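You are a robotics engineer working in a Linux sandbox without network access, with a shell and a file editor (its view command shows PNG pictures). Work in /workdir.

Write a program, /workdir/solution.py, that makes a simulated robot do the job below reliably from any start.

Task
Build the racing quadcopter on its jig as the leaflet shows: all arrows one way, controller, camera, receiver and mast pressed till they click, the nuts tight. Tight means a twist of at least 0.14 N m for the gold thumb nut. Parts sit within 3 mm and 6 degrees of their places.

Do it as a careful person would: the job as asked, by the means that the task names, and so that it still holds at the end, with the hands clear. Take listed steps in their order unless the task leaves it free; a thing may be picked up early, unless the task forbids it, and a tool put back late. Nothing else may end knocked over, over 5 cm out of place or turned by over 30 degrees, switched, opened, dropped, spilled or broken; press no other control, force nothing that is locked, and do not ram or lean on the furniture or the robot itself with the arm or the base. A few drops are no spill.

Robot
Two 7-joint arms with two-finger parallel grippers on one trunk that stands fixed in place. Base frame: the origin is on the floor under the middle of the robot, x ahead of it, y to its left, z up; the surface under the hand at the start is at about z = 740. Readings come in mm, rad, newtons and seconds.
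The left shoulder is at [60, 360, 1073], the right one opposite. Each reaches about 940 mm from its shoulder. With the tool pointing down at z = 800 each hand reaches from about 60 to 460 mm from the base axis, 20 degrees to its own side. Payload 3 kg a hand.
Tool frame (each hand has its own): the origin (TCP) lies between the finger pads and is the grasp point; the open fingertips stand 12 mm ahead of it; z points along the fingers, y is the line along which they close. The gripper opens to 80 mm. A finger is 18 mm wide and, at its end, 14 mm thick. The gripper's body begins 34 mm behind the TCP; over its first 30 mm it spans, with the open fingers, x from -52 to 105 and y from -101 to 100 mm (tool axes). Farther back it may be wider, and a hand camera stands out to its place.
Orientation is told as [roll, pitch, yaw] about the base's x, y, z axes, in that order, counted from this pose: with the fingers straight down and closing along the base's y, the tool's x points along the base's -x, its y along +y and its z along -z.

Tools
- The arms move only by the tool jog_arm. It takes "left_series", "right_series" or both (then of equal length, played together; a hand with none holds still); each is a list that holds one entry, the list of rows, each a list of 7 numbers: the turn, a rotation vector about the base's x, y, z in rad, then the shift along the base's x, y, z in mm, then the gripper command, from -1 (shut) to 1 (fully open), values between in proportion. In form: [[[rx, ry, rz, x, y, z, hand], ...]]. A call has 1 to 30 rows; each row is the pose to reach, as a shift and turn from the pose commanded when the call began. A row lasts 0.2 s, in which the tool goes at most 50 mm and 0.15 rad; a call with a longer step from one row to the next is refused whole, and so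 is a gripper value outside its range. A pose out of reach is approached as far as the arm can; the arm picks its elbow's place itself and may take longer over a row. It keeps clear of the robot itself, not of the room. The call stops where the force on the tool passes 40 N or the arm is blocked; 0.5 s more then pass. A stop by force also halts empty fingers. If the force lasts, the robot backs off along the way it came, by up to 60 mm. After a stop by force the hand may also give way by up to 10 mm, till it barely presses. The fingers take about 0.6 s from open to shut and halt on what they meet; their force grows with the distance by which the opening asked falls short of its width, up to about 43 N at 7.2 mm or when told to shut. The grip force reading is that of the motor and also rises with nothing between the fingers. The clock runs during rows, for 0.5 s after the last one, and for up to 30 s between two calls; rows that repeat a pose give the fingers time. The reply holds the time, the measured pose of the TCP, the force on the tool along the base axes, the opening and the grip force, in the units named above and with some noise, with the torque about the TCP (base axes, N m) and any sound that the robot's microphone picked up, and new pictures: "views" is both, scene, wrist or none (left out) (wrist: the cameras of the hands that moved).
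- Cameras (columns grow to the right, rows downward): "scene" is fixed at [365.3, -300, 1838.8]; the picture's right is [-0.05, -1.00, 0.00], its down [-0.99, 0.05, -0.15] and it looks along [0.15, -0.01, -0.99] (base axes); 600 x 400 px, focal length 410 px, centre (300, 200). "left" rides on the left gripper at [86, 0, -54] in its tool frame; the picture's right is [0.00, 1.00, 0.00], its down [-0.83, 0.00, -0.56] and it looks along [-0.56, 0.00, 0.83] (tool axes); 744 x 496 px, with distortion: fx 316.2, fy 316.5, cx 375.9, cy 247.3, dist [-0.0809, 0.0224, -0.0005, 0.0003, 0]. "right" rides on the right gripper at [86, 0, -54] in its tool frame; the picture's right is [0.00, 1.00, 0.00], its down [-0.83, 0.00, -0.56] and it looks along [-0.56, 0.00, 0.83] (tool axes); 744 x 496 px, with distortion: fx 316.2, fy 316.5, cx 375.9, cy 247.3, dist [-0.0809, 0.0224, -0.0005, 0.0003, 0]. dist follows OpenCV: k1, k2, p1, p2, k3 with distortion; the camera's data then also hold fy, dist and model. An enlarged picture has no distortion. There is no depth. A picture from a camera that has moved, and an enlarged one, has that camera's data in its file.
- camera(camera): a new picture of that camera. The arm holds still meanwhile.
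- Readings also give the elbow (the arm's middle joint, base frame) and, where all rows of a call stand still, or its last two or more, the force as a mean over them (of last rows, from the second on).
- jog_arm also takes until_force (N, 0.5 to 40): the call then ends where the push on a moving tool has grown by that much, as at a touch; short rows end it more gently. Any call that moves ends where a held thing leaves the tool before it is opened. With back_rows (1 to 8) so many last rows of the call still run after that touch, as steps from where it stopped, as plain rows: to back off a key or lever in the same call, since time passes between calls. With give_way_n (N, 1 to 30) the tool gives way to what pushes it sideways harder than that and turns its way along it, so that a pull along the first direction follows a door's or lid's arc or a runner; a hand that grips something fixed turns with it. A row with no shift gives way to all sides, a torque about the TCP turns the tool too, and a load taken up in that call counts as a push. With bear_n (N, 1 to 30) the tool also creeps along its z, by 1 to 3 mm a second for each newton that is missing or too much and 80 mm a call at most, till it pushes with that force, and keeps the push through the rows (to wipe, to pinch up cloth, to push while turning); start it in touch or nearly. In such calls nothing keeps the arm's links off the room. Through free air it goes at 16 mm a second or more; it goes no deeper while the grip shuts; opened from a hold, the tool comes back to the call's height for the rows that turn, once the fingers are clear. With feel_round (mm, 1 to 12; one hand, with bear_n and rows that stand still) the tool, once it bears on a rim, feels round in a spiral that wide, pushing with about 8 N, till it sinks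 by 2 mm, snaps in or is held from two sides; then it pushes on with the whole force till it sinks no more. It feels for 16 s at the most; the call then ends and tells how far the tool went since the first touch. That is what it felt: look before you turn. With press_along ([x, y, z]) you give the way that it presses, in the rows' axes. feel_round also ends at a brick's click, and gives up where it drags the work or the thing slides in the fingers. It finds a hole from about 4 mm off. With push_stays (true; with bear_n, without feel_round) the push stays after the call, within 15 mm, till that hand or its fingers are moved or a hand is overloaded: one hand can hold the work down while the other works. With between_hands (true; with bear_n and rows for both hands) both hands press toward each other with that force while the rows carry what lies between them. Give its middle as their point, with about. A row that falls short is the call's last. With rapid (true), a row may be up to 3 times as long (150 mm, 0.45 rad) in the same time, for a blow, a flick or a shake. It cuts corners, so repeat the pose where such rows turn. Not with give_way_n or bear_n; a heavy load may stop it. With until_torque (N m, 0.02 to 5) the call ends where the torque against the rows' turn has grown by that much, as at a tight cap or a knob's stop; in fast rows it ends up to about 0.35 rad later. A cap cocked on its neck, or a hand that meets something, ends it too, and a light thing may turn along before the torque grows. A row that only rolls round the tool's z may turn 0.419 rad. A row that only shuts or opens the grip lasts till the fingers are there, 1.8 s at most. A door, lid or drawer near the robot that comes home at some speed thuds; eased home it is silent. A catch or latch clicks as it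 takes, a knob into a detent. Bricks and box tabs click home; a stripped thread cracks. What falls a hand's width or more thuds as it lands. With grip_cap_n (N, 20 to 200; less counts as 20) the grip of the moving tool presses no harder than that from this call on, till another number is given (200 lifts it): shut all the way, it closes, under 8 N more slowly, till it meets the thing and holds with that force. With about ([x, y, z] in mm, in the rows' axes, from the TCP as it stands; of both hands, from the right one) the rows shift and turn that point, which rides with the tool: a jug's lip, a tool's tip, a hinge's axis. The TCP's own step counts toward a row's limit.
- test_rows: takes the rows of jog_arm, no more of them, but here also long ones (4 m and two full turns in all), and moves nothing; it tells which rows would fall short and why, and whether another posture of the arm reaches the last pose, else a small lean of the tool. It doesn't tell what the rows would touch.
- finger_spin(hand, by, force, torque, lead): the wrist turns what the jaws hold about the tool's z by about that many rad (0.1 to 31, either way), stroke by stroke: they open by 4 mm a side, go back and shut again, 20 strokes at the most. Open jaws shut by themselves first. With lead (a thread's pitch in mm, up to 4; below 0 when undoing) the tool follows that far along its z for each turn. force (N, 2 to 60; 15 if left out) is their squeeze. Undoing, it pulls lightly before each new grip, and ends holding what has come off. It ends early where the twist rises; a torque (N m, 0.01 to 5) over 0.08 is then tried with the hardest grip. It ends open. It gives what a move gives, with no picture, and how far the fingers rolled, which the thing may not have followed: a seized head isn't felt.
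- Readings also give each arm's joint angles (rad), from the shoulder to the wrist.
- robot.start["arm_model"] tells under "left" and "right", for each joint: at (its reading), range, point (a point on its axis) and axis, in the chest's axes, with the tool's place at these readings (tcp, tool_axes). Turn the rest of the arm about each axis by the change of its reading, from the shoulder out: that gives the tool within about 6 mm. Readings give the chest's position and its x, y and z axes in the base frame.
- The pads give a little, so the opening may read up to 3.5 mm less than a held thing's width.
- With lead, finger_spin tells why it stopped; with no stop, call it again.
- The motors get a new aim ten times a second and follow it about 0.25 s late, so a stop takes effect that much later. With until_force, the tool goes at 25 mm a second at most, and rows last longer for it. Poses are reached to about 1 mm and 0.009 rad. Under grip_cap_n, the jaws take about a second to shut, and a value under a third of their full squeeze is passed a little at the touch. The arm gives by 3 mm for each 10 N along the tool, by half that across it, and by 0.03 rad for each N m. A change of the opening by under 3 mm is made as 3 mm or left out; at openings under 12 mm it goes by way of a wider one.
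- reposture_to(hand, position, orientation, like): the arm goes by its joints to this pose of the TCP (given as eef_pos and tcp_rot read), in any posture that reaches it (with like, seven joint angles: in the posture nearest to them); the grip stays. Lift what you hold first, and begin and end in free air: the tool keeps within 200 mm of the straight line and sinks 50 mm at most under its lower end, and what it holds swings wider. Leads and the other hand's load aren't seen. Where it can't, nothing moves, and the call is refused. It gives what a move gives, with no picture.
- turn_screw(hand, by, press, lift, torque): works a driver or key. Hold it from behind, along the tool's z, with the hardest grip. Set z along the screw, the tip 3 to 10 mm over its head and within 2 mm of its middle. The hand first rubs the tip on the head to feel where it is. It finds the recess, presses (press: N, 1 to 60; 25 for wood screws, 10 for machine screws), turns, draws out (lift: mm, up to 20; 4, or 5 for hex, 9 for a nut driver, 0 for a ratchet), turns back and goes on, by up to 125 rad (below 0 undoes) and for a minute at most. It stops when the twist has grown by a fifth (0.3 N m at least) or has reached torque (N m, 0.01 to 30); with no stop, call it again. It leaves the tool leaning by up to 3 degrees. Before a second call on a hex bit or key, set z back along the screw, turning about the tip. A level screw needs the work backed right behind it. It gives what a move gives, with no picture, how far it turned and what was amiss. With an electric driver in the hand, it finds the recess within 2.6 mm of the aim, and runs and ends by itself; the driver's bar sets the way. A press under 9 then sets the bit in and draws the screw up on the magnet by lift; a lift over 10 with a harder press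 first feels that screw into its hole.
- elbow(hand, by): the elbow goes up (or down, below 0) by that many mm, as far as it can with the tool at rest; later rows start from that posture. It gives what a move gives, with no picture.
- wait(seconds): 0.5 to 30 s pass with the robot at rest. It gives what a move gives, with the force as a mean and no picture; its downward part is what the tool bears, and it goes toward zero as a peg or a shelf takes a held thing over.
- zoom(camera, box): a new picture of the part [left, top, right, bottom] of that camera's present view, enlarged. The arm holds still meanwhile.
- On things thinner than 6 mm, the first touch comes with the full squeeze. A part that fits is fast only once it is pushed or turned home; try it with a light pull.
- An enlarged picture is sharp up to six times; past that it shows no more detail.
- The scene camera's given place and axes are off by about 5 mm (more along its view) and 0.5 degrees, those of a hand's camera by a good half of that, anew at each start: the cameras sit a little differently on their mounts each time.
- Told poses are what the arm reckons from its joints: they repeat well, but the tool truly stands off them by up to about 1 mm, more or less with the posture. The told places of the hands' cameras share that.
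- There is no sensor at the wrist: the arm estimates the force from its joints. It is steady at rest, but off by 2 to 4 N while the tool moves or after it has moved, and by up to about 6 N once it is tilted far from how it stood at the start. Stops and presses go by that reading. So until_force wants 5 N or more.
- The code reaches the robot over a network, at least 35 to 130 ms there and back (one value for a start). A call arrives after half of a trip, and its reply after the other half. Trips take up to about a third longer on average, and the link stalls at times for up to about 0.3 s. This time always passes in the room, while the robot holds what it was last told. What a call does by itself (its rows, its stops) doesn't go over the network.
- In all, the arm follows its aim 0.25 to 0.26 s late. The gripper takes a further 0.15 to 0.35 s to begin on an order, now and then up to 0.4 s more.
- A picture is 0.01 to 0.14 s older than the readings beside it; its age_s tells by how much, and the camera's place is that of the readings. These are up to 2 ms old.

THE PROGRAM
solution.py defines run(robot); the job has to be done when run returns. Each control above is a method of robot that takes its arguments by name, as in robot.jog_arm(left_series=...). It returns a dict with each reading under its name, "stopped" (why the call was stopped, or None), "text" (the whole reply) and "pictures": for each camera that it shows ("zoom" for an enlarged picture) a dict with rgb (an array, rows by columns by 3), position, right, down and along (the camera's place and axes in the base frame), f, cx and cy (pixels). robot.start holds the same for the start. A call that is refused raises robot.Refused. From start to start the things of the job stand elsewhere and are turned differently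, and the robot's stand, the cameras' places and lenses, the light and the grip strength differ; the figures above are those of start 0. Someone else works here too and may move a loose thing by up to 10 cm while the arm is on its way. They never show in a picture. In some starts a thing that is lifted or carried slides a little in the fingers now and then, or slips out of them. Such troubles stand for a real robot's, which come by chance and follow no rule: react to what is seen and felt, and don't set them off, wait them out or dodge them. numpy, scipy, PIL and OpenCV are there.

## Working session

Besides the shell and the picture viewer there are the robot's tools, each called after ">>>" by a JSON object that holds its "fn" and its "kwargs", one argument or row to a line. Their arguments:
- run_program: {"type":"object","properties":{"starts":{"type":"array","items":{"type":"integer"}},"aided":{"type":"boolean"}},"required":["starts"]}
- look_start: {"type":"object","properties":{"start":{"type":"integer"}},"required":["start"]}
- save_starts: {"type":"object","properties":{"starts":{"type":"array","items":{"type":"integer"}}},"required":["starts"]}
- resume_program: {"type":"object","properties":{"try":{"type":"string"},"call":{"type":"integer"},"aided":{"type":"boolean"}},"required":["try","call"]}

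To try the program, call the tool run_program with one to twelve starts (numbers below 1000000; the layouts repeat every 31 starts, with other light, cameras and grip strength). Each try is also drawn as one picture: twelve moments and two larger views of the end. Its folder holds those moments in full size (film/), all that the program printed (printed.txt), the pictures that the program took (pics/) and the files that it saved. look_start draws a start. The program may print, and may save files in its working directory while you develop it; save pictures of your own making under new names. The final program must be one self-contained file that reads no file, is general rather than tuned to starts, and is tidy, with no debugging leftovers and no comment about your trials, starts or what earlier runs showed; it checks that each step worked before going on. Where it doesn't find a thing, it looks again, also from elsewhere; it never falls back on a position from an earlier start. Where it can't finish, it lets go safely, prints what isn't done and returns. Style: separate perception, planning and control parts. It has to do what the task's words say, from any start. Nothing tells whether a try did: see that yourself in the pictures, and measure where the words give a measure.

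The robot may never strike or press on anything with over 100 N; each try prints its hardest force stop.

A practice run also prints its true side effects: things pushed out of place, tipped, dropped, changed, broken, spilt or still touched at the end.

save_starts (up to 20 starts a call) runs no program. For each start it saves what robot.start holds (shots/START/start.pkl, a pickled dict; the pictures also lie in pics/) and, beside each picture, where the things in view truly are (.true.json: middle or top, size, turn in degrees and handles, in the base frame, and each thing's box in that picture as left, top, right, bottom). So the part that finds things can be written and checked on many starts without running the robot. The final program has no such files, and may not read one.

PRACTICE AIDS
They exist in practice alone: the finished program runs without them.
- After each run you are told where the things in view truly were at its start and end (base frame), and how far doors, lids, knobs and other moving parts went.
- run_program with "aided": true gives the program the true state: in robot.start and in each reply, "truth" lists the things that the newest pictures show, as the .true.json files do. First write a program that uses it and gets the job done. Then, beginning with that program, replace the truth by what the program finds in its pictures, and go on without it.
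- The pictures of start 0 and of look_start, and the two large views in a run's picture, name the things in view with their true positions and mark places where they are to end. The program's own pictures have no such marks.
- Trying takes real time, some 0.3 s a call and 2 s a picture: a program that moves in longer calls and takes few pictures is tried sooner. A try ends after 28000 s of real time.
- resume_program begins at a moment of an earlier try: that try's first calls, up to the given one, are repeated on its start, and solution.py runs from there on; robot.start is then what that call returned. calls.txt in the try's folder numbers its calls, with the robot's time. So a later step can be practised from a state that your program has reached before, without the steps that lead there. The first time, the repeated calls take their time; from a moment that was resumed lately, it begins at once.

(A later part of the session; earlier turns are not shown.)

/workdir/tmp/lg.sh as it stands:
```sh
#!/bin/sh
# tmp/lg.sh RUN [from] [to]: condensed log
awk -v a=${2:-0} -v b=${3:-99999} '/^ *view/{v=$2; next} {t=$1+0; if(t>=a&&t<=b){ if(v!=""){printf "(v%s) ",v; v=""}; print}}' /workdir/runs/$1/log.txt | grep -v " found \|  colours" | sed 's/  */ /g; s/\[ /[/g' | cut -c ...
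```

```bash
cd /workdir; export OMP_NUM_THREADS=1; grep -a "found camera\|review\|blocked\|missing" runs/028_start133/log.txt | uniq -c | head -12 | cut -c1-200; tmp/lg.sh 028_start128 215 | grep "inspect\|take\|set down" | cut -c1-130;  tmp/lg.sh 028_start129 205 | grep -v "close" | tail -12| cut -c1-150; tmp/lg.sh 028_start104 | grep "stroke\|review\|dropped"
```

```text
      1   33.6 found camera [ 924. -478.  766.] 0.71 95
      1   33.6 missing Counter({'nut': 1}) [('jig', array([ 649., -220.,  751.])), ('leaflet', array([913., 509., 872.])), ('leaflet', array([ 912., -220.,  872.])), ('rack', array([664.,  -2., 746.])
      1   52.6 stock gone [] missing ['nut']
      1   60.2 stock gone [] missing ['nut']
      1   90.7 stock gone [] missing ['nut']
      1   90.7 blocked standoff [ 771. -121.  745.] ['bottom plate']
      1  133.4 stock gone [] missing ['nut']
      1  168.0 found camera [ 937. -480.  747.] 0.69 98
      1  168.0 review camera False False
      8  168.0 blocked camera [ 937. -480.  747.] None
      1  215.5 stock gone [] missing ['nut']
(v29) 215.1 take nut right relay [0 0 7] 1.52 [463.14 -199.08 755.64] 49 35 541
 228.9 set down nut [483.12 -229.45 749.78] -28 124
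 241.9 inspect nut 0.6 [3.58 0.1 -7.02 2.48 1.23 -1.08]
 243.2 take nut right relay [0 0 7] 1.72 [480.9 -220.52 755.64] 49 123 381
 257.2 set down nut [479.73 -219.5 739.68] -25 93
 267.6 inspect nut 0.6 [3.24 -5.42 0. -0. 0. -1.61]
 269.0 take nut right relay [0 0 7] 0.0 [482.97 -224.92 754.18] 0 75 373
 277.4 set down nut [479.73 -219.5 739.68] 10 76
 286.0 inspect nut 0.6 [-2.96 -7.4 -0. 0. 0. 0.53]
 287.5 take nut right relay [0 0 7] 0.0 [476.78 -226.89 754.18] 0 76 367
 295.8 set down nut [479.73 -224.5 739.68] 4 76
(v29) 209.2 stock gone [] missing ['standoff']
 214.1 inspect nut 0.88 [-2.12 -1.51 1.8 -0.48 0.62 -3.55]
 215.8 take nut right relay [0 0 7] 0.72 [784.5 -223.76 755.95] -26 28 595
 220.7 gripped 20.2 20.2
(v31) 222.8 held nut 0.44 [-0.27 -0.09 0.14 -0.02 2.15 0.01] 0.56 [-11.93 -0.03 7.47 -0.05 4.15 -0.06]
(v32) 228.4 held nut 0.58 [0.06 0.17 -0.05 0.03 -0.02 -0.05] 0.58 [0.44 -0.18 -0.34 0.09 0. -0.23]
 228.4 set down nut [484.58 -267.41 750.02] 59 -32
 241.3 inspect nut 0.6 [3.49 -0.12 -0. -0.15 0.09 1.56]
 242.8 take nut right relay [0 0 7] 1.28 [478.95 -262.18 759.09] 49 150 315
 247.9 gripped 0.0 20.2
 247.9 missed nut 0.0
(v34) 249.8 stock gone ['nut'] missing ['nut']
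 65.1 review controller False True
 93.2 stroke controller [871. -582. 744.] [-114. 11. 0.] 26 658
 122.6 review power board False True
 191.0 stroke power board [935. -502. 744.] [-113. 18. 0.] 21 685
 269.4 dropped white arm [521. -363. 805.]
 311.0 stroke power board [883. -512. 744.] [-114. 1. 0.] 26 673
```

```bash
cd /workdir && wc -l src/*.py && cat dev.py && cat solution.py | head -60 && ls runs | tail -8
```

```text
   279 src/a_geometry.py
   202 src/b_models.py
   152 src/c_world.py
   239 src/d_vision.py
   422 src/e_detect.py
   195 src/f_sense.py
    83 src/g_arm.py
   137 src/h_route.py
   253 src/i_grasp.py
   188 src/j_tactics.py
   134 src/k_hand.py
   236 src/l_rig.py
   332 src/m_job.py
  2852 total
import glob,pickle,time,sys
sys.path.insert(0,'/workdir')
for f_ in sorted(glob.glob('/workdir/src/[a-y]_*.py')): exec(compile(open(f_).read(),f_,'exec'))
np.set_printoptions(suppress=True,precision=2,linewidth=170)
import devlog; log=devlog.Log(); LIMIT=99; SPINS=6; OFFSET=(0,0)
cv2.setNumThreads(1)
def inject(first,last,p=1.0,near=130):
    """drop each of the parts for seats first..last once, near the build"""
    import os
    rng=np.random.default_rng(int(os.getcwd().split('start')[-1])+int(os.getcwd().split('runs/')[-1][:3])); done=set(); plain=Hand.reposture
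    def reposture(h,pose,joints):
        w=log.world; k=20-len(w.open_seats())
        if h.load and first<=k<=last and k not in done and h.load.thing.kind==SEATS[k].kind and norm((pose[:3,3]-w.jig.middle)[:2])<near:
            way=np.linspace(h.joints,joints,30); P=h.arm.forward(way)[0]; ok=np.flatnonzero(norm((P[:,:3,3]-w.jig.middle)[:,:2])<near)
            done.add(k)
            if len(ok) and rng.random()<p:
                i=rng.choice(ok); plain(h,P[i],way[i]); load,h.load=h.load,None; h.grip(min(80,load.pinch.width+14)); h.hold_still(3); log.say('inject',load.thing.kind,h.pose[:3,3].round()); raise Dropped
        return plain(h,pose,joints)
    Hand.reposture=reposture
_Job=Job
class Proxy:
    def __init__(s,r): s.r=r
    def __getattr__(s,k):
        a=getattr(s.r,k)
        if k not in('camera','zoom'): return a
        def f(**kw):
            x=a(**kw); log.seen=x.get('truth'); return x
        return f
Job=lambda robot:_Job(Proxy(robot))
exec(open('/workdir/dev.py').read())
SPINS=0; LIMIT=1
import os
n=int(os.getcwd().split('start')[-1])
if n in (128,129):
    def run(robot):
        J=Job(robot); J.scout.survey(); w=J.world
        for kind in ('power board','receiver','nut','camera','controller','standoff'):
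            th=min(w.loose(kind),key=lambda t:norm(t.middle-[560,-330,740])); d=J.tactics.drag(th); old=list(w.things)
            if not d: print('no drag',kind,th.middle.round()); continue
            J.handler.drag(th,*d); new=[t for t in w.things if t not in old]
            print(kind,'pull',d[1].pull.round(),'moved',[((t.middle-th.middle).round(),round(tilt_of(t.pose)/DEG)) for t in new])
        flip=FLIPS.pop('nut')[0]; keep=resting_fit
        th=min(w.loose('nut'),key=lambda t:norm(t.middle-[560,-330,740])); seat=w.open_seats('nut')[0]
        def plain(world,thing,view):
            f=keep(world,thing,thing.pose if thing.pose[2,2]>-.5 else thing.pose@flip,view); return (f.pose if thing.pose[2,2]>-.5 else f.pose@flip),max(f.score,.6)
        globals()['close_fit']=plain
        th.put(th.pose@flip,2.0)
        for k in range(4):
            J.advance(th,seat,False); print('nut',th.middle.round(),round(tilt_of(th.pose)/DEG),th in w.things)
            if th not in w.things: break
        J.withdraw()
027_start121
027_start122
028_start104
028_start128
028_start129
028_start130
028_start131
028_start133
```

```bash
cd /workdir && cat src/a_*.py src/b_*.py src/c_*.py
```

```text
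import contextlib
import copy
import functools
import itertools
import math
from collections import Counter, namedtuple

import cv2
import numpy as np
from scipy.ndimage import distance_transform_edt
from scipy.sparse.csgraph import dijkstra
from scipy.spatial import ConvexHull
from scipy.spatial.transform import Rotation

# =====================================================================================
# Geometry (mm and rad; a pose is a 4 x 4 matrix)
# =====================================================================================

DEG = np.pi / 180
UP = np.array([0.0, 0.0, 1.0])


def shift(x=0.0, y=0.0, z=0.0):
    pose = np.eye(4)
    pose[:3, 3] = x, y, z
    return pose


def turn(x=0.0, y=0.0, z=0.0):
    """The pose of a rotation vector."""
    pose = np.eye(4)
    pose[:3, :3] = cv2.Rodrigues(np.array([x, y, z], float))[0]
    return pose


def motion(step):
    """The pose of six numbers: a shift, then a rotation vector."""
    pose = turn(*step[3:6])
    pose[:3, 3] = step[:3]
    return pose


def flat(x, y, z, yaw):
    return motion([x, y, z, 0, 0, yaw])


def inverse(pose):
    back = np.eye(4)
    back[:3, :3] = pose[:3, :3].T
    back[:3, 3] = -pose[:3, :3].T @ pose[:3, 3]
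    return back


def apply(pose, points):
    return np.asarray(points, float) @ pose[:3, :3].T + pose[:3, 3]


def placed(poses, points):
    """The points in each of many poses."""
    return (poses[:, :3, :3] @ points.T + poses[:, :3, 3:]).transpose(0, 2, 1)


def raised(pose, height):
    return shift(z=height) @ pose


def moved(pose, step):
    """The pose shifted, and turned about its own origin, along the base's axes."""
    result = turn(*step[3:6]) @ pose
    result[:3, 3] = pose[:3, 3] + step[:3]
    return result


def step_between(start, end):
    """The step for which moved(start, step) is end."""
    spin = Rotation.from_matrix(end[:3, :3] @ start[:3, :3].T).as_rotvec()
    return np.r_[end[:3, 3] - start[:3, 3], spin]


def yaw_of(pose):
    return np.arctan2(pose[1, 0], pose[0, 0])


def heading_of(tool):
    """How far a tool that points down is turned about the upright."""
    return np.arctan2(-tool[0, 1], tool[1, 1])


def tilt_of(pose):
    return np.arccos(np.clip(pose[2, 2], -1, 1))


def wrap(angle):
    return (angle + np.pi) % (2 * np.pi) - np.pi


def norm(vectors):
    vectors = np.asarray(vectors, float)
    return np.sqrt(np.einsum("...k,...k->...", vectors, vectors))


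def unit(vectors):
    return vectors / (norm(vectors)[..., None] + 1e-12)


def cross(a, b):
    """The cross product; quicker than numpy's on small arrays."""
    a, b = np.asarray(a).T, np.asarray(b).T
    return np.array([a[1] * b[2] - a[2] * b[1], a[2] * b[0] - a[0] * b[2], a[0] * b[1] - a[1] * b[0]]).T


def circle(x, y, radius, corners=None):
    angles = np.linspace(0, 2 * np.pi, corners or (24 if radius < 5.5 else 40), endpoint=False)
    return np.c_[x + radius * np.cos(angles), y + radius * np.sin(angles)]


def mirrored(half):
    """A closed outline from its half on the +y side."""
    return np.array(list(half) + [(x, -y) for x, y in half[::-1] if y != 0], float)


def at_height(outline, z):
    return np.c_[outline, np.full(len(outline), float(z))]


def prism(outline, low, high):
    return np.vstack([at_height(outline, low), at_height(outline, high)])


def box(x0, x1, y0, y1, z0, z1):
    return np.array(list(itertools.product((x0, x1), (y0, y1), (z0, z1))), float)


def lathe(x, y, *profile):
    """An upright round solid from its (radius, height) pairs."""
    corners = len(circle(0, 0, profile[0][0]))
    return np.vstack([at_height(circle(x, y, radius, corners), z) for radius, z in profile])


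def cylinder(x, y, radius, low, high):
    return lathe(x, y, (radius, low), (radius, high))


def rod(start, end, radius):
    start, end = np.array(start, float), np.array(end, float)
    way = unit(end - start)
    side = unit(np.cross(way, UP))
    ring = circle(0, 0, radius) @ np.array([side, np.cross(way, side)])
    return np.vstack([start + ring, end + ring])


def rounded_box(x0, x1, y0, y1, z0, z1, radius):
    ball = unit(np.array([p for p in itertools.product((0, 0.45, 1), repeat=3) if max(p) == 1]))
    inner = box(x0 + radius, x1 - radius, y0 + radius, y1 - radius, z0 + radius, z1 - radius)
    return np.vstack([corner + radius * ball * out for corner, out in zip(inner, box(-1, 1, -1, 1, -1, 1))])


def lowest(shape, pose):
    return apply(pose, shape.corners)[:, 2].min()


class Solid:
    """A convex solid, as its bounding planes."""

    def __init__(self, corners):
        self.corners = corners
        self.hull = ConvexHull(corners)
        self.planes = np.unique(self.hull.equations.round(4), axis=0)
        self.middle = (corners.min(0) + corners.max(0)) / 2
        self.radius = norm(corners - self.middle).max()
        self.rims = corners
        if len(corners) <= 16:
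            pairs = corners[np.array(list(itertools.combinations(range(len(corners)), 2)))]
            self.rims = np.vstack([corners] + [pairs[:, 0] + share * (pairs[:, 1] - pairs[:, 0]) for share in (0.3, 0.7)])

    def gaps(self, points):
        """A lower bound of each point's distance; below zero inside."""
        return (points @ self.planes[:, :3].T + self.planes[:, 3]).max(1)

    def skin(self, spacing):
        """Points all over the solid's surface, about that far apart."""
        points = [self.corners]
        for a, b, c in self.corners[self.hull.simplices]:
            count = int(max(norm(a - b), norm(b - c), norm(c - a)) / spacing * 2) + 1
            u, v = np.array([(i, j) for i in range(count + 1) for j in range(count + 1 - i)]).T[..., None] / count
            points.append(a + u * (b - a) + v * (c - a))
        points = np.vstack(points)
        return points[np.unique(np.round(points / spacing), axis=0, return_index=True)[1]]

    def heights(self, pose, places):
        """How low and how high the solid, in that pose, reaches over each place; low is above high beside it."""
        normals = self.planes[:, :3] @ pose[:3, :3].T
        room = (normals @ pose[:3, 3] - self.planes[:, 3]) - places @ normals[:, :2].T
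        rise = np.where(np.abs(normals[:, 2]) < 1e-4, 1e-4, normals[:, 2])
        return (room[:, rise < 0] / rise[rise < 0]).max(1), (room[:, rise > 0] / rise[rise > 0]).min(1)

    def hides(self, points, eye, grown):
        """Which points the solid, grown by that much, hides from the eye."""
        rays = eye - points
        share = np.clip(((self.middle - points) * rays).sum(1) / (rays * rays).sum(1), 0, 1)
        hidden = norm(points + share[:, None] * rays - self.middle) < self.radius + max(grown, 0)
        if hidden.any():
            height = points[hidden] @ self.planes[:, :3].T + self.planes[:, 3] - grown
            slope = rays[hidden] @ self.planes[:, :3].T
            cut = -height / np.where(np.abs(slope) < 1e-9, 1e-9, slope)
            enter = np.where(slope <= -1e-9, cut, 0).max(1)
            leave = np.where(slope > -1e-9, cut, 1).min(1)
            hidden[hidden] = np.maximum(enter, 0) < leave
        return hidden


class Shape:
    """A rigid thing: convex solids, and outlines (holes, prints) that face up in its own frame, or down if at height 0.

    Both come as (colour, corners); the colour is None where it tells nothing.
    """

    def __init__(self, solids, marks=(), spacing=1.0):
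        self.colours = [colour for colour, _ in solids]
        self.solids = [Solid(corners) for _, corners in solids]
        self.marks = list(marks)
        self.corners = np.vstack([corners for _, corners in list(solids) + self.marks])
        ends, sides, first = [], [], 0
        for solid in self.solids:
            normals = solid.hull.equations[:, :3]
            for face, (triangle, others) in enumerate(zip(solid.hull.simplices, solid.hull.neighbors)):
                for k, other in enumerate(others):
                    if face < other and normals[face] @ normals[other] < 0.99999:
                        ends.append(first + np.delete(triangle, k))
                        sides.append((normals[face], normals[other]))
            first += len(solid.corners)
        for _, mark in marks:
            ends += [first + np.array([k, (k + 1) % len(mark)]) for k in range(len(mark))]
            sides += [(UP, UP) if mark[0, 2] else (-UP, -UP)] * len(mark)
            first += len(mark)
        ends, sides = np.array(ends), np.array(sides)
        lengths = norm(self.corners[ends[:, 1]] - self.corners[ends[:, 0]])
        counts = np.maximum(1, np.round(lengths / spacing)).astype(int)
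        edge = np.repeat(np.arange(len(ends)), counts)
        self.ends, self.sides, self.lengths = ends[edge], sides[edge], (lengths / counts)[edge]
        self.share = np.concatenate([(np.arange(n) + 0.5) / n for n in counts])[:, None]
        start, end = self.corners[self.ends[:, 0]], self.corners[self.ends[:, 1]]
        self.points, self.tangents = start + self.share * (end - start), unit(end - start)
        bend = (self.sides[:, 0] * self.sides[:, 1]).sum(1)
        self.sharp = (bend < 0.5) | (bend == 1)
        self.middle = (self.corners.min(0) + self.corners.max(0)) / 2
        self.radius = norm(self.corners - self.middle).max()

    def hides(self, points, eye, grown=-0.05):
        hidden = np.zeros(len(points), bool)
        for solid in self.solids:
            hidden[~hidden] = solid.hides(points[~hidden], eye, grown)
        return hidden

    def edges_seen(self, eye, most):
        """Indices of up to so many edge points that show from the eye (given in the shape's frame)."""
        facing = np.einsum("nkj,nj->nk", self.sides, eye - self.points) > 0
        seen = np.flatnonzero((facing[:, 0] != facing[:, 1]) | (facing[:, 0] & self.sharp))
        run = np.cumsum(self.lengths[seen])
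        seen = seen[np.unique(np.searchsorted(run, np.linspace(0, run[-1], most, endpoint=False)))]
        return seen[~self.hides(self.points[seen], eye)]

    def gaps(self, points):
        return np.min([solid.gaps(points) for solid in self.solids], axis=0)

    def relief(self, pose, pitch=1.0):
        """The shape from above, on a grid: its first cell, and each cell's top, solid (or -1) and that solid's foot."""
        corners = apply(pose, self.corners)[:, :2] / pitch
        first = np.floor(corners.min(0)).astype(int) - 1
        size = np.ceil(corners.max(0)).astype(int) + 2 - first
        top, foot, owner = np.full(size, -np.inf, np.float32), np.zeros(size, np.float32), np.full(size, -1)
        for index, solid in enumerate(self.solids):
            span = apply(pose, solid.corners)[:, :2] / pitch - first
            cells = np.mgrid[tuple(slice(int(a), int(b) + 2) for a, b in zip(span.min(0), span.max(0)))].reshape(2, -1)
            low, high = solid.heights(pose, (cells.T + first) * pitch)
            above = (low <= high) & (high > top[tuple(cells)])
            cells = tuple(cells[:, above])
            top[cells], foot[cells], owner[cells] = high[above], low[above], index
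        return first, top, owner, foot
# =====================================================================================
# The kit. A part's frame has its origin on the underside, x along the arrow and z up.
# =====================================================================================

def arrow(x, length, z):
    half = [(x - length / 2, 0.13 * length), (x, 0.13 * length), (x, 0.35 * length), (x + length / 2, 0)]
    return at_height(mirrored(half), z)


def hole(x, y, radius, z):
    return None, at_height(circle(x, y, radius), z)


def pin(x, y, radius, low, high, bevel, run=None):
    return lathe(x, y, (radius, low), (radius, high - (run or bevel)), (radius - bevel, high))


def four(x, y):
    return [(x, y), (x, -y), (-x, y), (-x, -y)]


def block(half_x, half_y, bevel, low, high):
    half = [(-half_x, half_y - bevel), (bevel - half_x, half_y), (half_x - bevel, half_y), (half_x, half_y - bevel)]
    return prism(mirrored(half), low, high)


def motor_arm(colour):
    """The origin is at the hole for the stud, and the motor lies along x."""
    return Shape([(colour, prism(mirrored([(-21, 5), (-8, 8.5), (84, 7.1)]), 0, 5)),
                  (colour, cylinder(96, 0, 15.5, 0, 5)), (colour, rounded_box(34, 60, -5.8, 5.8, 3, 10, 1.2)),
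                  ("black", box(60, 83, -3.9, 3.9, 4, 6.6)), (None, cylinder(96, 0, 12, 5, 10)),
                  ("black", pin(96, 0, 13.9, 10, 24, 0.8)), (None, pin(96, 0, 2.5, 24, 34, 0.5))],
                 [hole(0, 0, 2.7, 5), hole(-15, 0, 1.75, 5)] + [hole(96 + x, y, 2.55, 24) for x, y in circle(0, 0, 8.5, 6)])


STUDS = four(40, 22)
POSTS = four(15.25, 15.25)
PLATE = prism(mirrored([(-75, 18), (-52, 29), (52, 29), (80, 14)]), 0, 3)
BOARD = mirrored([(-20.5, 16.5), (-19.33, 19.33), (-16.5, 20.5), (16.5, 20.5), (19.33, 19.33), (20.5, 16.5)])
STUD_HOLES = [hole(x, y, 2.8, 3) for x, y in STUDS]
KEY_HOLES = [hole(-5, 0, 2.7, 0), hole(5.5, 0, 1.7, 0)]

SHAPES = {
    "jig": Shape(
        [("wood", box(-124.3, 124.3, -106.3, 106.3, 0, 6)), (None, box(-71.75, 74.65, -19.8, 19.8, 6, 17.6)),
         (None, pin(-63, 0, 4.9, 17.6, 24.9, 0.8)), (None, pin(65.9, 0, 3, 17.6, 24.9, 0.8))]
        + [(None, cylinder(x, y, 11.75, 6, 20.6)) for x, y in four(107.5, 89.6)],
        [("orange", arrow(99.8, 35.8, 6))], spacing=2),
    "rack": Shape(
        [("wood", box(-130, 130, -57.5, 57.5, 0, 5))]
        + [("wood", box(-130, 130, y - 4, y + 4, 5, 15)) for y in (-39.5, 39.5)], spacing=3),
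    "peg strip": Shape(
        [("wood", box(-80, 80, -16, 16, 0, 5.5))] + [(None, cylinder(x, 0, 2.2, 5.5, 16)) for x in (-60, -20, 20, 60)],
        spacing=2),
    "leaflet": Shape(
        [("white", np.array([(x, y, z) for y in (-210, 210) for x, z in ((0, 0), (131, 266.5), (132, 266), (1, 0))])),
         (None, np.array([(x, y, z) for y in (-209, 209) for x, z in ((2, 0), (62, 120), (165, 0))]))], spacing=5),
    "bottom plate": Shape(
        [("black", PLATE)] + [(None, pin(x, y, 2.5, 3, 52.4, 1, 1.2)) for x, y in STUDS]
        + [(None, pin(x, y, 1.4, 3, 7.6, 0.5)) for x, y in four(29.39, 11.39)],
        [("orange", arrow(0, 32.2, 3.15)), hole(-63, 0, 5.25, 3), hole(66, 0, 3.25, 3)]),
    "orange arm": motor_arm("orange"),
    "white arm": motor_arm("white"),
    "deck plate": Shape(
        [("grey", PLATE)] + [(None, pin(x, y, 1.5, 3, 22.4, 0.6, 1.2)) for x, y in POSTS]
        + [(None, pin(x, 0, radius, 3, 8, 0.6)) for x, radius in ((-64, 2.5), (-53.5, 1.5), (56, 2.5), (66.5, 1.5))],
        [("orange", arrow(31, 14.1, 3.1)), ("black", at_height(mirrored([(-11.5, 11.5), (11.5, 11.5)]), 3.2))]
        + STUD_HOLES),
    "power board": Shape(
        [("blue", prism(BOARD, 0, 9)), ("black", rod((-25, -9, 4.5), (-25, 9, 4.5), 4.35))],
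        [("white", arrow(0, 20.1, 9)), ("black", at_height([(-9, -15), (9, -15), (9, -19), (-9, -19)], 9))]
        + [hole(x, y, 1.9, 9) for x, y in POSTS]),
    "controller": Shape(
        [("red", prism(BOARD, 4.3, 10)), ("black", prism(BOARD, 0, 4.3))],
        [("white", arrow(0, 20.1, 10))] + [hole(x, y, 1.9, 10) for x, y in POSTS]),
    "receiver": Shape(
        [("green", rounded_box(-10.9, 10.9, -9.4, 9.4, 6.4, 16, 1.4)), ("green", block(10.7, 9.2, 0.8, 0, 6.4))]
        + [("black", rod((-10.9, 5.2 * side, 11.7), (-26.8, 10.9 * side, 15.4), 1.3)) for side in (1, -1)],
        KEY_HOLES),
    "camera": Shape(
        [("yellow", rounded_box(-11, 11, -9.5, 9.5, 5.5, 24, 2.1)), ("yellow", block(10.9, 9.4, 1.2, 0, 5.5)),
         ("black", apply(shift(0, 0, 14.5) @ turn(0, np.pi / 2, 0), pin(0, 0, 6.9, 11, 20, 1)))], KEY_HOLES),
    "standoff": Shape([("purple", cylinder(0, 0, 6, 0, 30))], [hole(0, 0, 2.9, 30)]),
    "top plate": Shape(
        [("black", PLATE), (None, pin(0, 0, 4, 3, 12.2, 1))], [("orange", arrow(64, 22.2, 3.1))] + STUD_HOLES),
    "nut": Shape([("yellow", cylinder(0, 0, 10.1, 2.1, 12)), (None, cylinder(0, 0, 7.2, 0, 2.1))],
                 [hole(0, 0, 2.7, z) for z in (12, 0)]),
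    "mast": Shape(
        [("white", lathe(0, 0, (19, 36), (19, 41), (18.6, 42.5), (17.5, 43.6), (16, 44))),
         ("black", cylinder(0, 0, 14, 0, 9.5)), ("black", cylinder(0, 0, 8.6, 9.5, 12.2)),
         ("black", cylinder(0, 0, 4, 12.2, 36))]),
}


def alike(kind, other_kind):
    return SHAPES[kind].colours[0] == SHAPES[other_kind].colours[0] or "plate" in kind and "plate" in other_kind


ROUND = ("standoff", "nut", "mast")
SIDES = [(0, 1, 0), (0, -1, 0)]
FALLEN = {  # the directions, in a part's frame, that can point down when it does not stand upright
    "bottom plate": [(0, 0, 1), (0, 1, 0.09), (0, -1, 0.09)], "deck plate": [(0, 0.25, 1), (0, -0.25, 1)],
    "top plate": [(0, 0.2, 1), (0, -0.2, 1)], "orange arm": [(-0.07, 1, 0.08), (-0.07, -1, 0.08)],
    "white arm": [(-0.07, 1, 0.08), (-0.07, -1, 0.08)], "power board": [(0, 0, 1), (1, 0, 0)] + SIDES,
    "controller": [(0, 0, 1), (1, 0, 0), (-1, 0, 0)] + SIDES, "receiver": SIDES + [(0, 0, 1), (1, 0, 0)],
    "camera": SIDES + [(0, 0, 1), (-1, 0, 0)], "standoff": [(0, 1, 0)], "nut": [(0, 0, 1), (0, 1, 0)],
    "mast": [(0, 1, -0.14), (0, 0, 1)]}


@functools.cache
def rests(kind):
    """The poses in which a thing can lie on a level top, its middle over the origin; upright comes first."""
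    shape, poses = SHAPES[kind], []
    for down in unit(np.array([-UP] + FALLEN.get(kind, []), float)):
        axis = np.cross(down, -UP)
        pose = turn(*(unit(axis) if axis.any() else np.array([1.0, 0, 0])) * np.arccos(-down[2]))
        middle = apply(pose, shape.middle)
        poses.append(shift(-middle[0], -middle[1], -lowest(shape, pose)) @ pose)
    return poses


def rest_of(kind, pose):
    """The number of the rest that this pose is nearest to."""
    if kind in ROUND:
        return int(np.argmin([abs(rest[2, 2] - pose[2, 2]) for rest in rests(kind)]))
    return int(np.argmax([rest[2, :3] @ pose[2, :3] for rest in rests(kind)]))


TOOL_DOWN = np.diag([-1.0, 1.0, -1.0, 1.0])
FULLY_OPEN = 80.0


def finger_solids(width):
    """The two fingers, that far apart, in the tool's frame: pads, tips and their slanted stems."""
    side = [(-8.55, -5.3), (8.55, -5.3), (8.55, 9.85), (6.2, 12), (-6.2, 12), (-8.55, 9.85)]
    stem = [(8.55, 8.1, -5.3), (8.55, 15.6, -5.3), (10.6, 25.05, -22.5), (10.6, 17.4, -22.5)]
    finger = [np.array([(x, y, z) for x, z in side for y in faces]) for faces in ((-0.1, 9.45), (9.45, 14.3))]
    finger.append(np.array([(sign * x, y, z) for sign in (1, -1) for x, y, z in stem]))
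    return [apply(turn(z=angle) @ shift(y=width / 2), solid) for angle in (0, np.pi) for solid in finger]


def palm_solids(width):
    """The rest of the hand: the fingers' roots, the body, the box and the camera on it, and the flange."""
    roots = [apply(turn(z=angle) @ shift(y=width / 2), box(-10.6, 10.6, 11, 26, -34, -22.5)) for angle in (0, np.pi)]
    body = np.vstack([box(-21, 21, -101, 101, -36, -34), box(-32, 32, -104, 104, -100, -60)])
    return roots + [body, box(-53, -26, -16, 16, -84, -46), box(26, 106, -22, 22, -85, -58),
                    box(72, 106, -16, 16, -60, -43), cylinder(0, 0, 48, -160, -88)]


@functools.lru_cache(maxsize=8)
def hand_shape(width):
    return Shape([(None, solid) for solid in finger_solids(width) + palm_solids(width)[:3]], spacing=50)


# A seat: where a part belongs in the jig's frame, how far above that its holes meet the pins, and how it is made fast.
Seat = namedtuple("Seat", "kind pose entry fastening", defaults=[None])
ARM_SEATS = [Seat("orange arm" if x > 0 else "white arm", flat(x, y, 21, np.arctan2(np.sign(y), np.sign(x))), 49.4)
             for x, y in STUDS]
SEATS = ([Seat("bottom plate", shift(z=18), 7)] + ARM_SEATS
         + [Seat("deck plate", shift(z=26), 44.4), Seat("power board", shift(z=30), 18.4),
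            Seat("controller", shift(z=39.1), 9.3, "click"), Seat("receiver", shift(-59, 0, 29), 5, "click"),
            Seat("camera", shift(61, 0, 29), 5, "click")]
         + [Seat("standoff", shift(x, y, 29), 41.4) for x, y in STUDS] + [Seat("top plate", shift(z=59), 11.4)]
         + [Seat("nut", shift(x, y, 62), 8.4, "thread") for x, y in STUDS] + [Seat("mast", shift(z=62), 9.2, "click")])
KIT = Counter(seat.kind for seat in SEATS)

# A pinch: a point between two faces, the line across them (None if the part is round there), their distance,
# how far past the point the fingertips should and must reach, and a cost. Those under 1 are firm enough for fitting.
# In a skew pinch the pads do not lie flat on faces, so the part may turn between them.
Pinch = namedtuple("Pinch", "point axis width sink least cost skew", defaults=[False])
ALONG, ACROSS = (1, 0, 0), (0, 1, 0)


def edge_pinches(*places):
    return [Pinch((x, 0, 1.5), ACROSS, 58, 4, 0.8, abs(x) / 40) for x in places]


MOTOR_PINCH = Pinch((96, 0, 17), None, 27.8, 5, 2, 2)
ARM_PINCHES = [Pinch((46, 0, 2.5), ACROSS, 15.4, 4, 1, 0), Pinch((30, 0, 2.5), ACROSS, 15.8, 4, 1, 0.5),
               Pinch((62, 0, 2.5), ACROSS, 14.9, 4, 1, 0.6), MOTOR_PINCH,
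               Pinch((47, 0, 5), (0, 0, 1), 10, 5, 0, 3), Pinch((72, 0, 3.3), (0, 0, 1), 6.6, 5, 0, 3.5)]
BOARD_PINCHES = [Pinch((0, 0, 5), ACROSS, 41, 4, 1, 0), Pinch((0, 0, 5), (0, 0, 1), 10, 5, 1, 2)] + [
    Pinch((0, 0, 5), (1, y, 0), 54.7, 4, 1, 3) for y in (1, -1)]
PINCHES = {
    "bottom plate": edge_pinches(0, 9, -9) + [Pinch((x, 0, 42), ACROSS, 49, 6, 2, 2) for x in (40, -40)]
    + [Pinch((x, y, 40), None, 5, 6, 3, 4) for x, y in STUDS],
    "deck plate": edge_pinches(0, 10, -10, 25, -25) + [Pinch((0, 0, 14), (1, y, 0), 46.1, 5, 2, 3) for y in (1, -1)]
    + [Pinch((0, y, 14), ALONG, 33.5, 5, 2, 2.5) for y in (15.25, -15.25)]
    + [Pinch((x, 0, 14), ACROSS, 33.5, 5, 2, 2.5) for x in (15.25, -15.25)],
    "top plate": edge_pinches(0, 12, -12, 25, -25, 38, -38) + [Pinch((0, 0, 8), None, 8, 4, 2, 2.5)],
    "orange arm": ARM_PINCHES, "white arm": ARM_PINCHES,
    "power board": BOARD_PINCHES + [Pinch((-4.4, 0, 4.5), ALONG, 49.9, 4, 2, 1.5)],
    "controller": BOARD_PINCHES + [Pinch((0, 0, 5), ALONG, 41, 4, 1, 0.2)],
    "receiver": [Pinch((0, 0, 9), ACROSS, 18.8, 5, 2, 0), Pinch((0, 0, 8), (0, 0, 1), 16, 5, 2, 1)],
    "camera": [Pinch((0, 0, 14.5), ACROSS, 19, 5, 2, 0), Pinch((4.5, 0, 14.5), ALONG, 31, 8, 3, 1),
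               Pinch((0, 0, 12), (0, 0, 1), 24, 6, 2, 1)],
    "standoff": [Pinch((0, 0, 24), None, 12, 5, 2.5, 0), Pinch((0, 0, 6), None, 12, 5, 2.5, 1),
                 Pinch((0, 0, 15), (0, 0, 1), 30, 5, 2.5, 1)],
    "nut": [Pinch((0, 0, 7), None, 20.2, 4.5, 2, 0), Pinch((0, 0, 6), (0, 0, 1), 12, 5, 2.5, 1)],
    "mast": [Pinch((0, 0, 38.5), None, 38, 6, 2.5, 0), Pinch((0, 0, 5), None, 28, 5, 2.5, 1.5),
             Pinch((0, 0, 22), (0, 0, 1), 44, 5, 2.5, 2)],
}
# =====================================================================================
# The world: what stands where, and how high the hand has to be to clear it
# =====================================================================================

TIGHT, WIDE, ROOMY = 1.2, 4.0, 12.0  # sideways margins: for the fingers, for the rest of the hand, and on the way
Load = namedtuple("Load", "thing hold pinch")  # a part in the hand, its pose in the tool's frame, and where it is held


def looked_up(first, heights, places, pitch=1.0):
    """The heights of a grid with an empty border, at these places."""
    rows, columns = (np.clip(places[..., k] / pitch - first[k] + 0.5, 0, heights.shape[k] - 1).astype(np.intp)
                     for k in (0, 1))
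    return heights[rows, columns]


class Thing:
    """Something on the table; doubt is how far off (mm) its pose may be."""

    def __init__(self, kind, pose, doubt):
        self.kind, self.shape, self.seat = kind, SHAPES[kind], None
        self.put(pose, doubt)

    def put(self, pose, doubt):
        self.pose, self.doubt, self.reliefs = pose, doubt, {}
        self.middle, corners = apply(pose, self.shape.middle), apply(pose, self.shape.corners)
        self.low, self.high = corners.min(0), corners.max(0)
        self.bounds = np.array([self.low - [doubt + 1, doubt + 1, 1e3], self.high + [doubt + 1, doubt + 1, 30]])

    @property
    def body(self):
        return self.shape, self.pose

    def heights(self, places, margin):
        """How high the thing reaches within that margin of each place; 0 where it is farther off."""
        if not self.reliefs:
            first, top, _, _ = self.shape.relief(self.pose)
            self.reliefs[0] = first, np.maximum(top, 0)
        grow = round(margin + self.doubt) if margin else 0
        if grow not in self.reliefs:
            first, top = self.reliefs[0]
            disc = cv2.getStructuringElement(cv2.MORPH_ELLIPSE, (2 * grow + 1,) * 2)
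            self.reliefs[grow] = first - grow, cv2.dilate(np.pad(top, grow), disc)
        return looked_up(*self.reliefs[grow], places)

    def reaches_over(self, other):
        return other.heights(apply(self.pose, part_points(self.kind)), 0).astype(bool).mean() > 0.05

    def lies_on(self, other):
        if (self.low[:2] > other.high[:2]).any() or (self.high[:2] < other.low[:2]).any():
            return False
        first, _, owner, foot = self.shape.relief(self.pose)
        below = other.heights(np.argwhere(owner >= 0) + first, 0)
        gaps = (foot[owner >= 0] - below)[below > 0]
        return len(gaps) > 8 and np.median(gaps) > -2.5


class World:
    def __init__(self, level):
        self.level, self.things, self.walls, self.jig = level, [], [], None
        self.hints, self.misses, self.random = [], Counter(), np.random.default_rng(0)
        self.clutter = np.zeros(2), np.zeros((1, 1), np.float32), 1.0

    def loose(self, *kinds):
        return [thing for thing in self.things if thing.kind in (kinds or KIT) and not thing.seat]

    def fixed(self):
        return [thing for thing in self.things if thing.kind not in KIT or thing.seat]

    def others(self, *left_out):
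        return [thing for thing in self.things if thing not in left_out]

    def missing(self, kind):
        return KIT[kind] - sum(thing.kind == kind for thing in self.things)

    def mistakable(self, kind):
        """The parts that may pass for one of this kind: the loose ones, and the seated ones of its colour."""
        return [thing for thing in self.things if thing.kind in KIT and (not thing.seat or alike(thing.kind, kind))]

    def in_work_area(self, place):
        x, y, _ = place - self.jig.middle
        return -450 < x < 420 and abs(y) < 560 and all(place @ out < distance for out, distance in self.walls)

    def occupant(self, seat):
        return next((thing for thing in self.things if thing.seat is seat), None)

    def open_seats(self, *kinds):
        return [seat for seat in SEATS if seat.kind in (kinds or KIT) and not self.occupant(seat)]

    def finished_build(self):
        return [Thing(seat.kind, self.jig.pose @ seat.pose, 0.0) for seat in SEATS]

    def to_come(self, seat):
        """The parts that will be built in between now and this seat's turn."""
        earlier = itertools.takewhile(lambda pair: pair[0] is not seat, zip(SEATS, self.finished_build))
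        return [thing for other, thing in earlier if not self.occupant(other)]

    def heights(self, places, margin, things):
        """How high the table, the walls or these things reach within that margin of each place."""
        heights = np.full(places.shape[:-1], self.level, np.float32)
        low, high = places.min(-2), places.max(-2)
        bounds = np.array([thing.bounds for thing in things]).reshape(-1, 2, 3)[..., :places.shape[-1]]
        nears = ((bounds[:, 0] - margin < high[..., None, :]) & (bounds[:, 1] + margin > low[..., None, :])).all(-1).T
        for thing, near in itertools.compress(zip(things, nears), nears.any(tuple(range(1, nears.ndim)))):
            heights[near] = np.maximum(heights[near], thing.heights(places[..., :2][near], margin))
        for (x, y, _), distance in self.walls:
            if np.maximum(low[..., :2] * (x, y), high[..., :2] * (x, y)).sum(-1).max() > distance - margin:
                heights[x * places[..., 0] + y * places[..., 1] > distance - margin] = 1e4
        return heights

    def rise(self, points, margin, things):
        """How far each set of points has to go up to be over all that is within the margin; far below zero, a bound."""
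        return np.maximum((self.heights(points, margin, things) - points[..., 2]).max(-1), -30)

    def clutter_at(self, places):
        """How high something that is no known thing may reach at each place."""
        first, heights, pitch = self.clutter
        return self.level + looked_up(first, heights, places, pitch)


def skin_of(solids, spacing):
    """Points over the outside of these solids."""
    points = np.vstack([solid.skin(spacing) for solid in solids])
    return points[np.min([solid.gaps(points) for solid in solids], axis=0) > -1]


@functools.cache
def part_points(kind):
    return skin_of(SHAPES[kind].solids, 3.5)


PAD = box(-9, 9, 0, 14.3, -5.3, 12)
FINGER_POINTS = skin_of([Solid(corners) for corners in (PAD, finger_solids(0)[2], palm_solids(0)[0])], 2.6)
PALM_POINTS = skin_of([Solid(corners) for corners in palm_solids(0)[2:]], 8.0)
PALM_POINTS = PALM_POINTS[(PALM_POINTS[:, 2] > -99) | (norm(PALM_POINTS[:, :2]) > 45)]


def finger_points(width):
    one = FINGER_POINTS + [0, width / 2, 0]
    return np.vstack([one, one * [-1, -1, 1]])


def finger_rise(world, poses, width, things, margin=TIGHT):
    return world.rise(placed(poses, finger_points(width)), margin, things) + 0.3


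def palm_rise(world, poses, things, margin=WIDE):
    return world.rise(placed(poses, PALM_POINTS), margin, things) + 2.5


def hand_rise(world, poses, width, things, margin=TIGHT):
    return np.maximum(finger_rise(world, poses, width, things, margin), palm_rise(world, poses, things))
```

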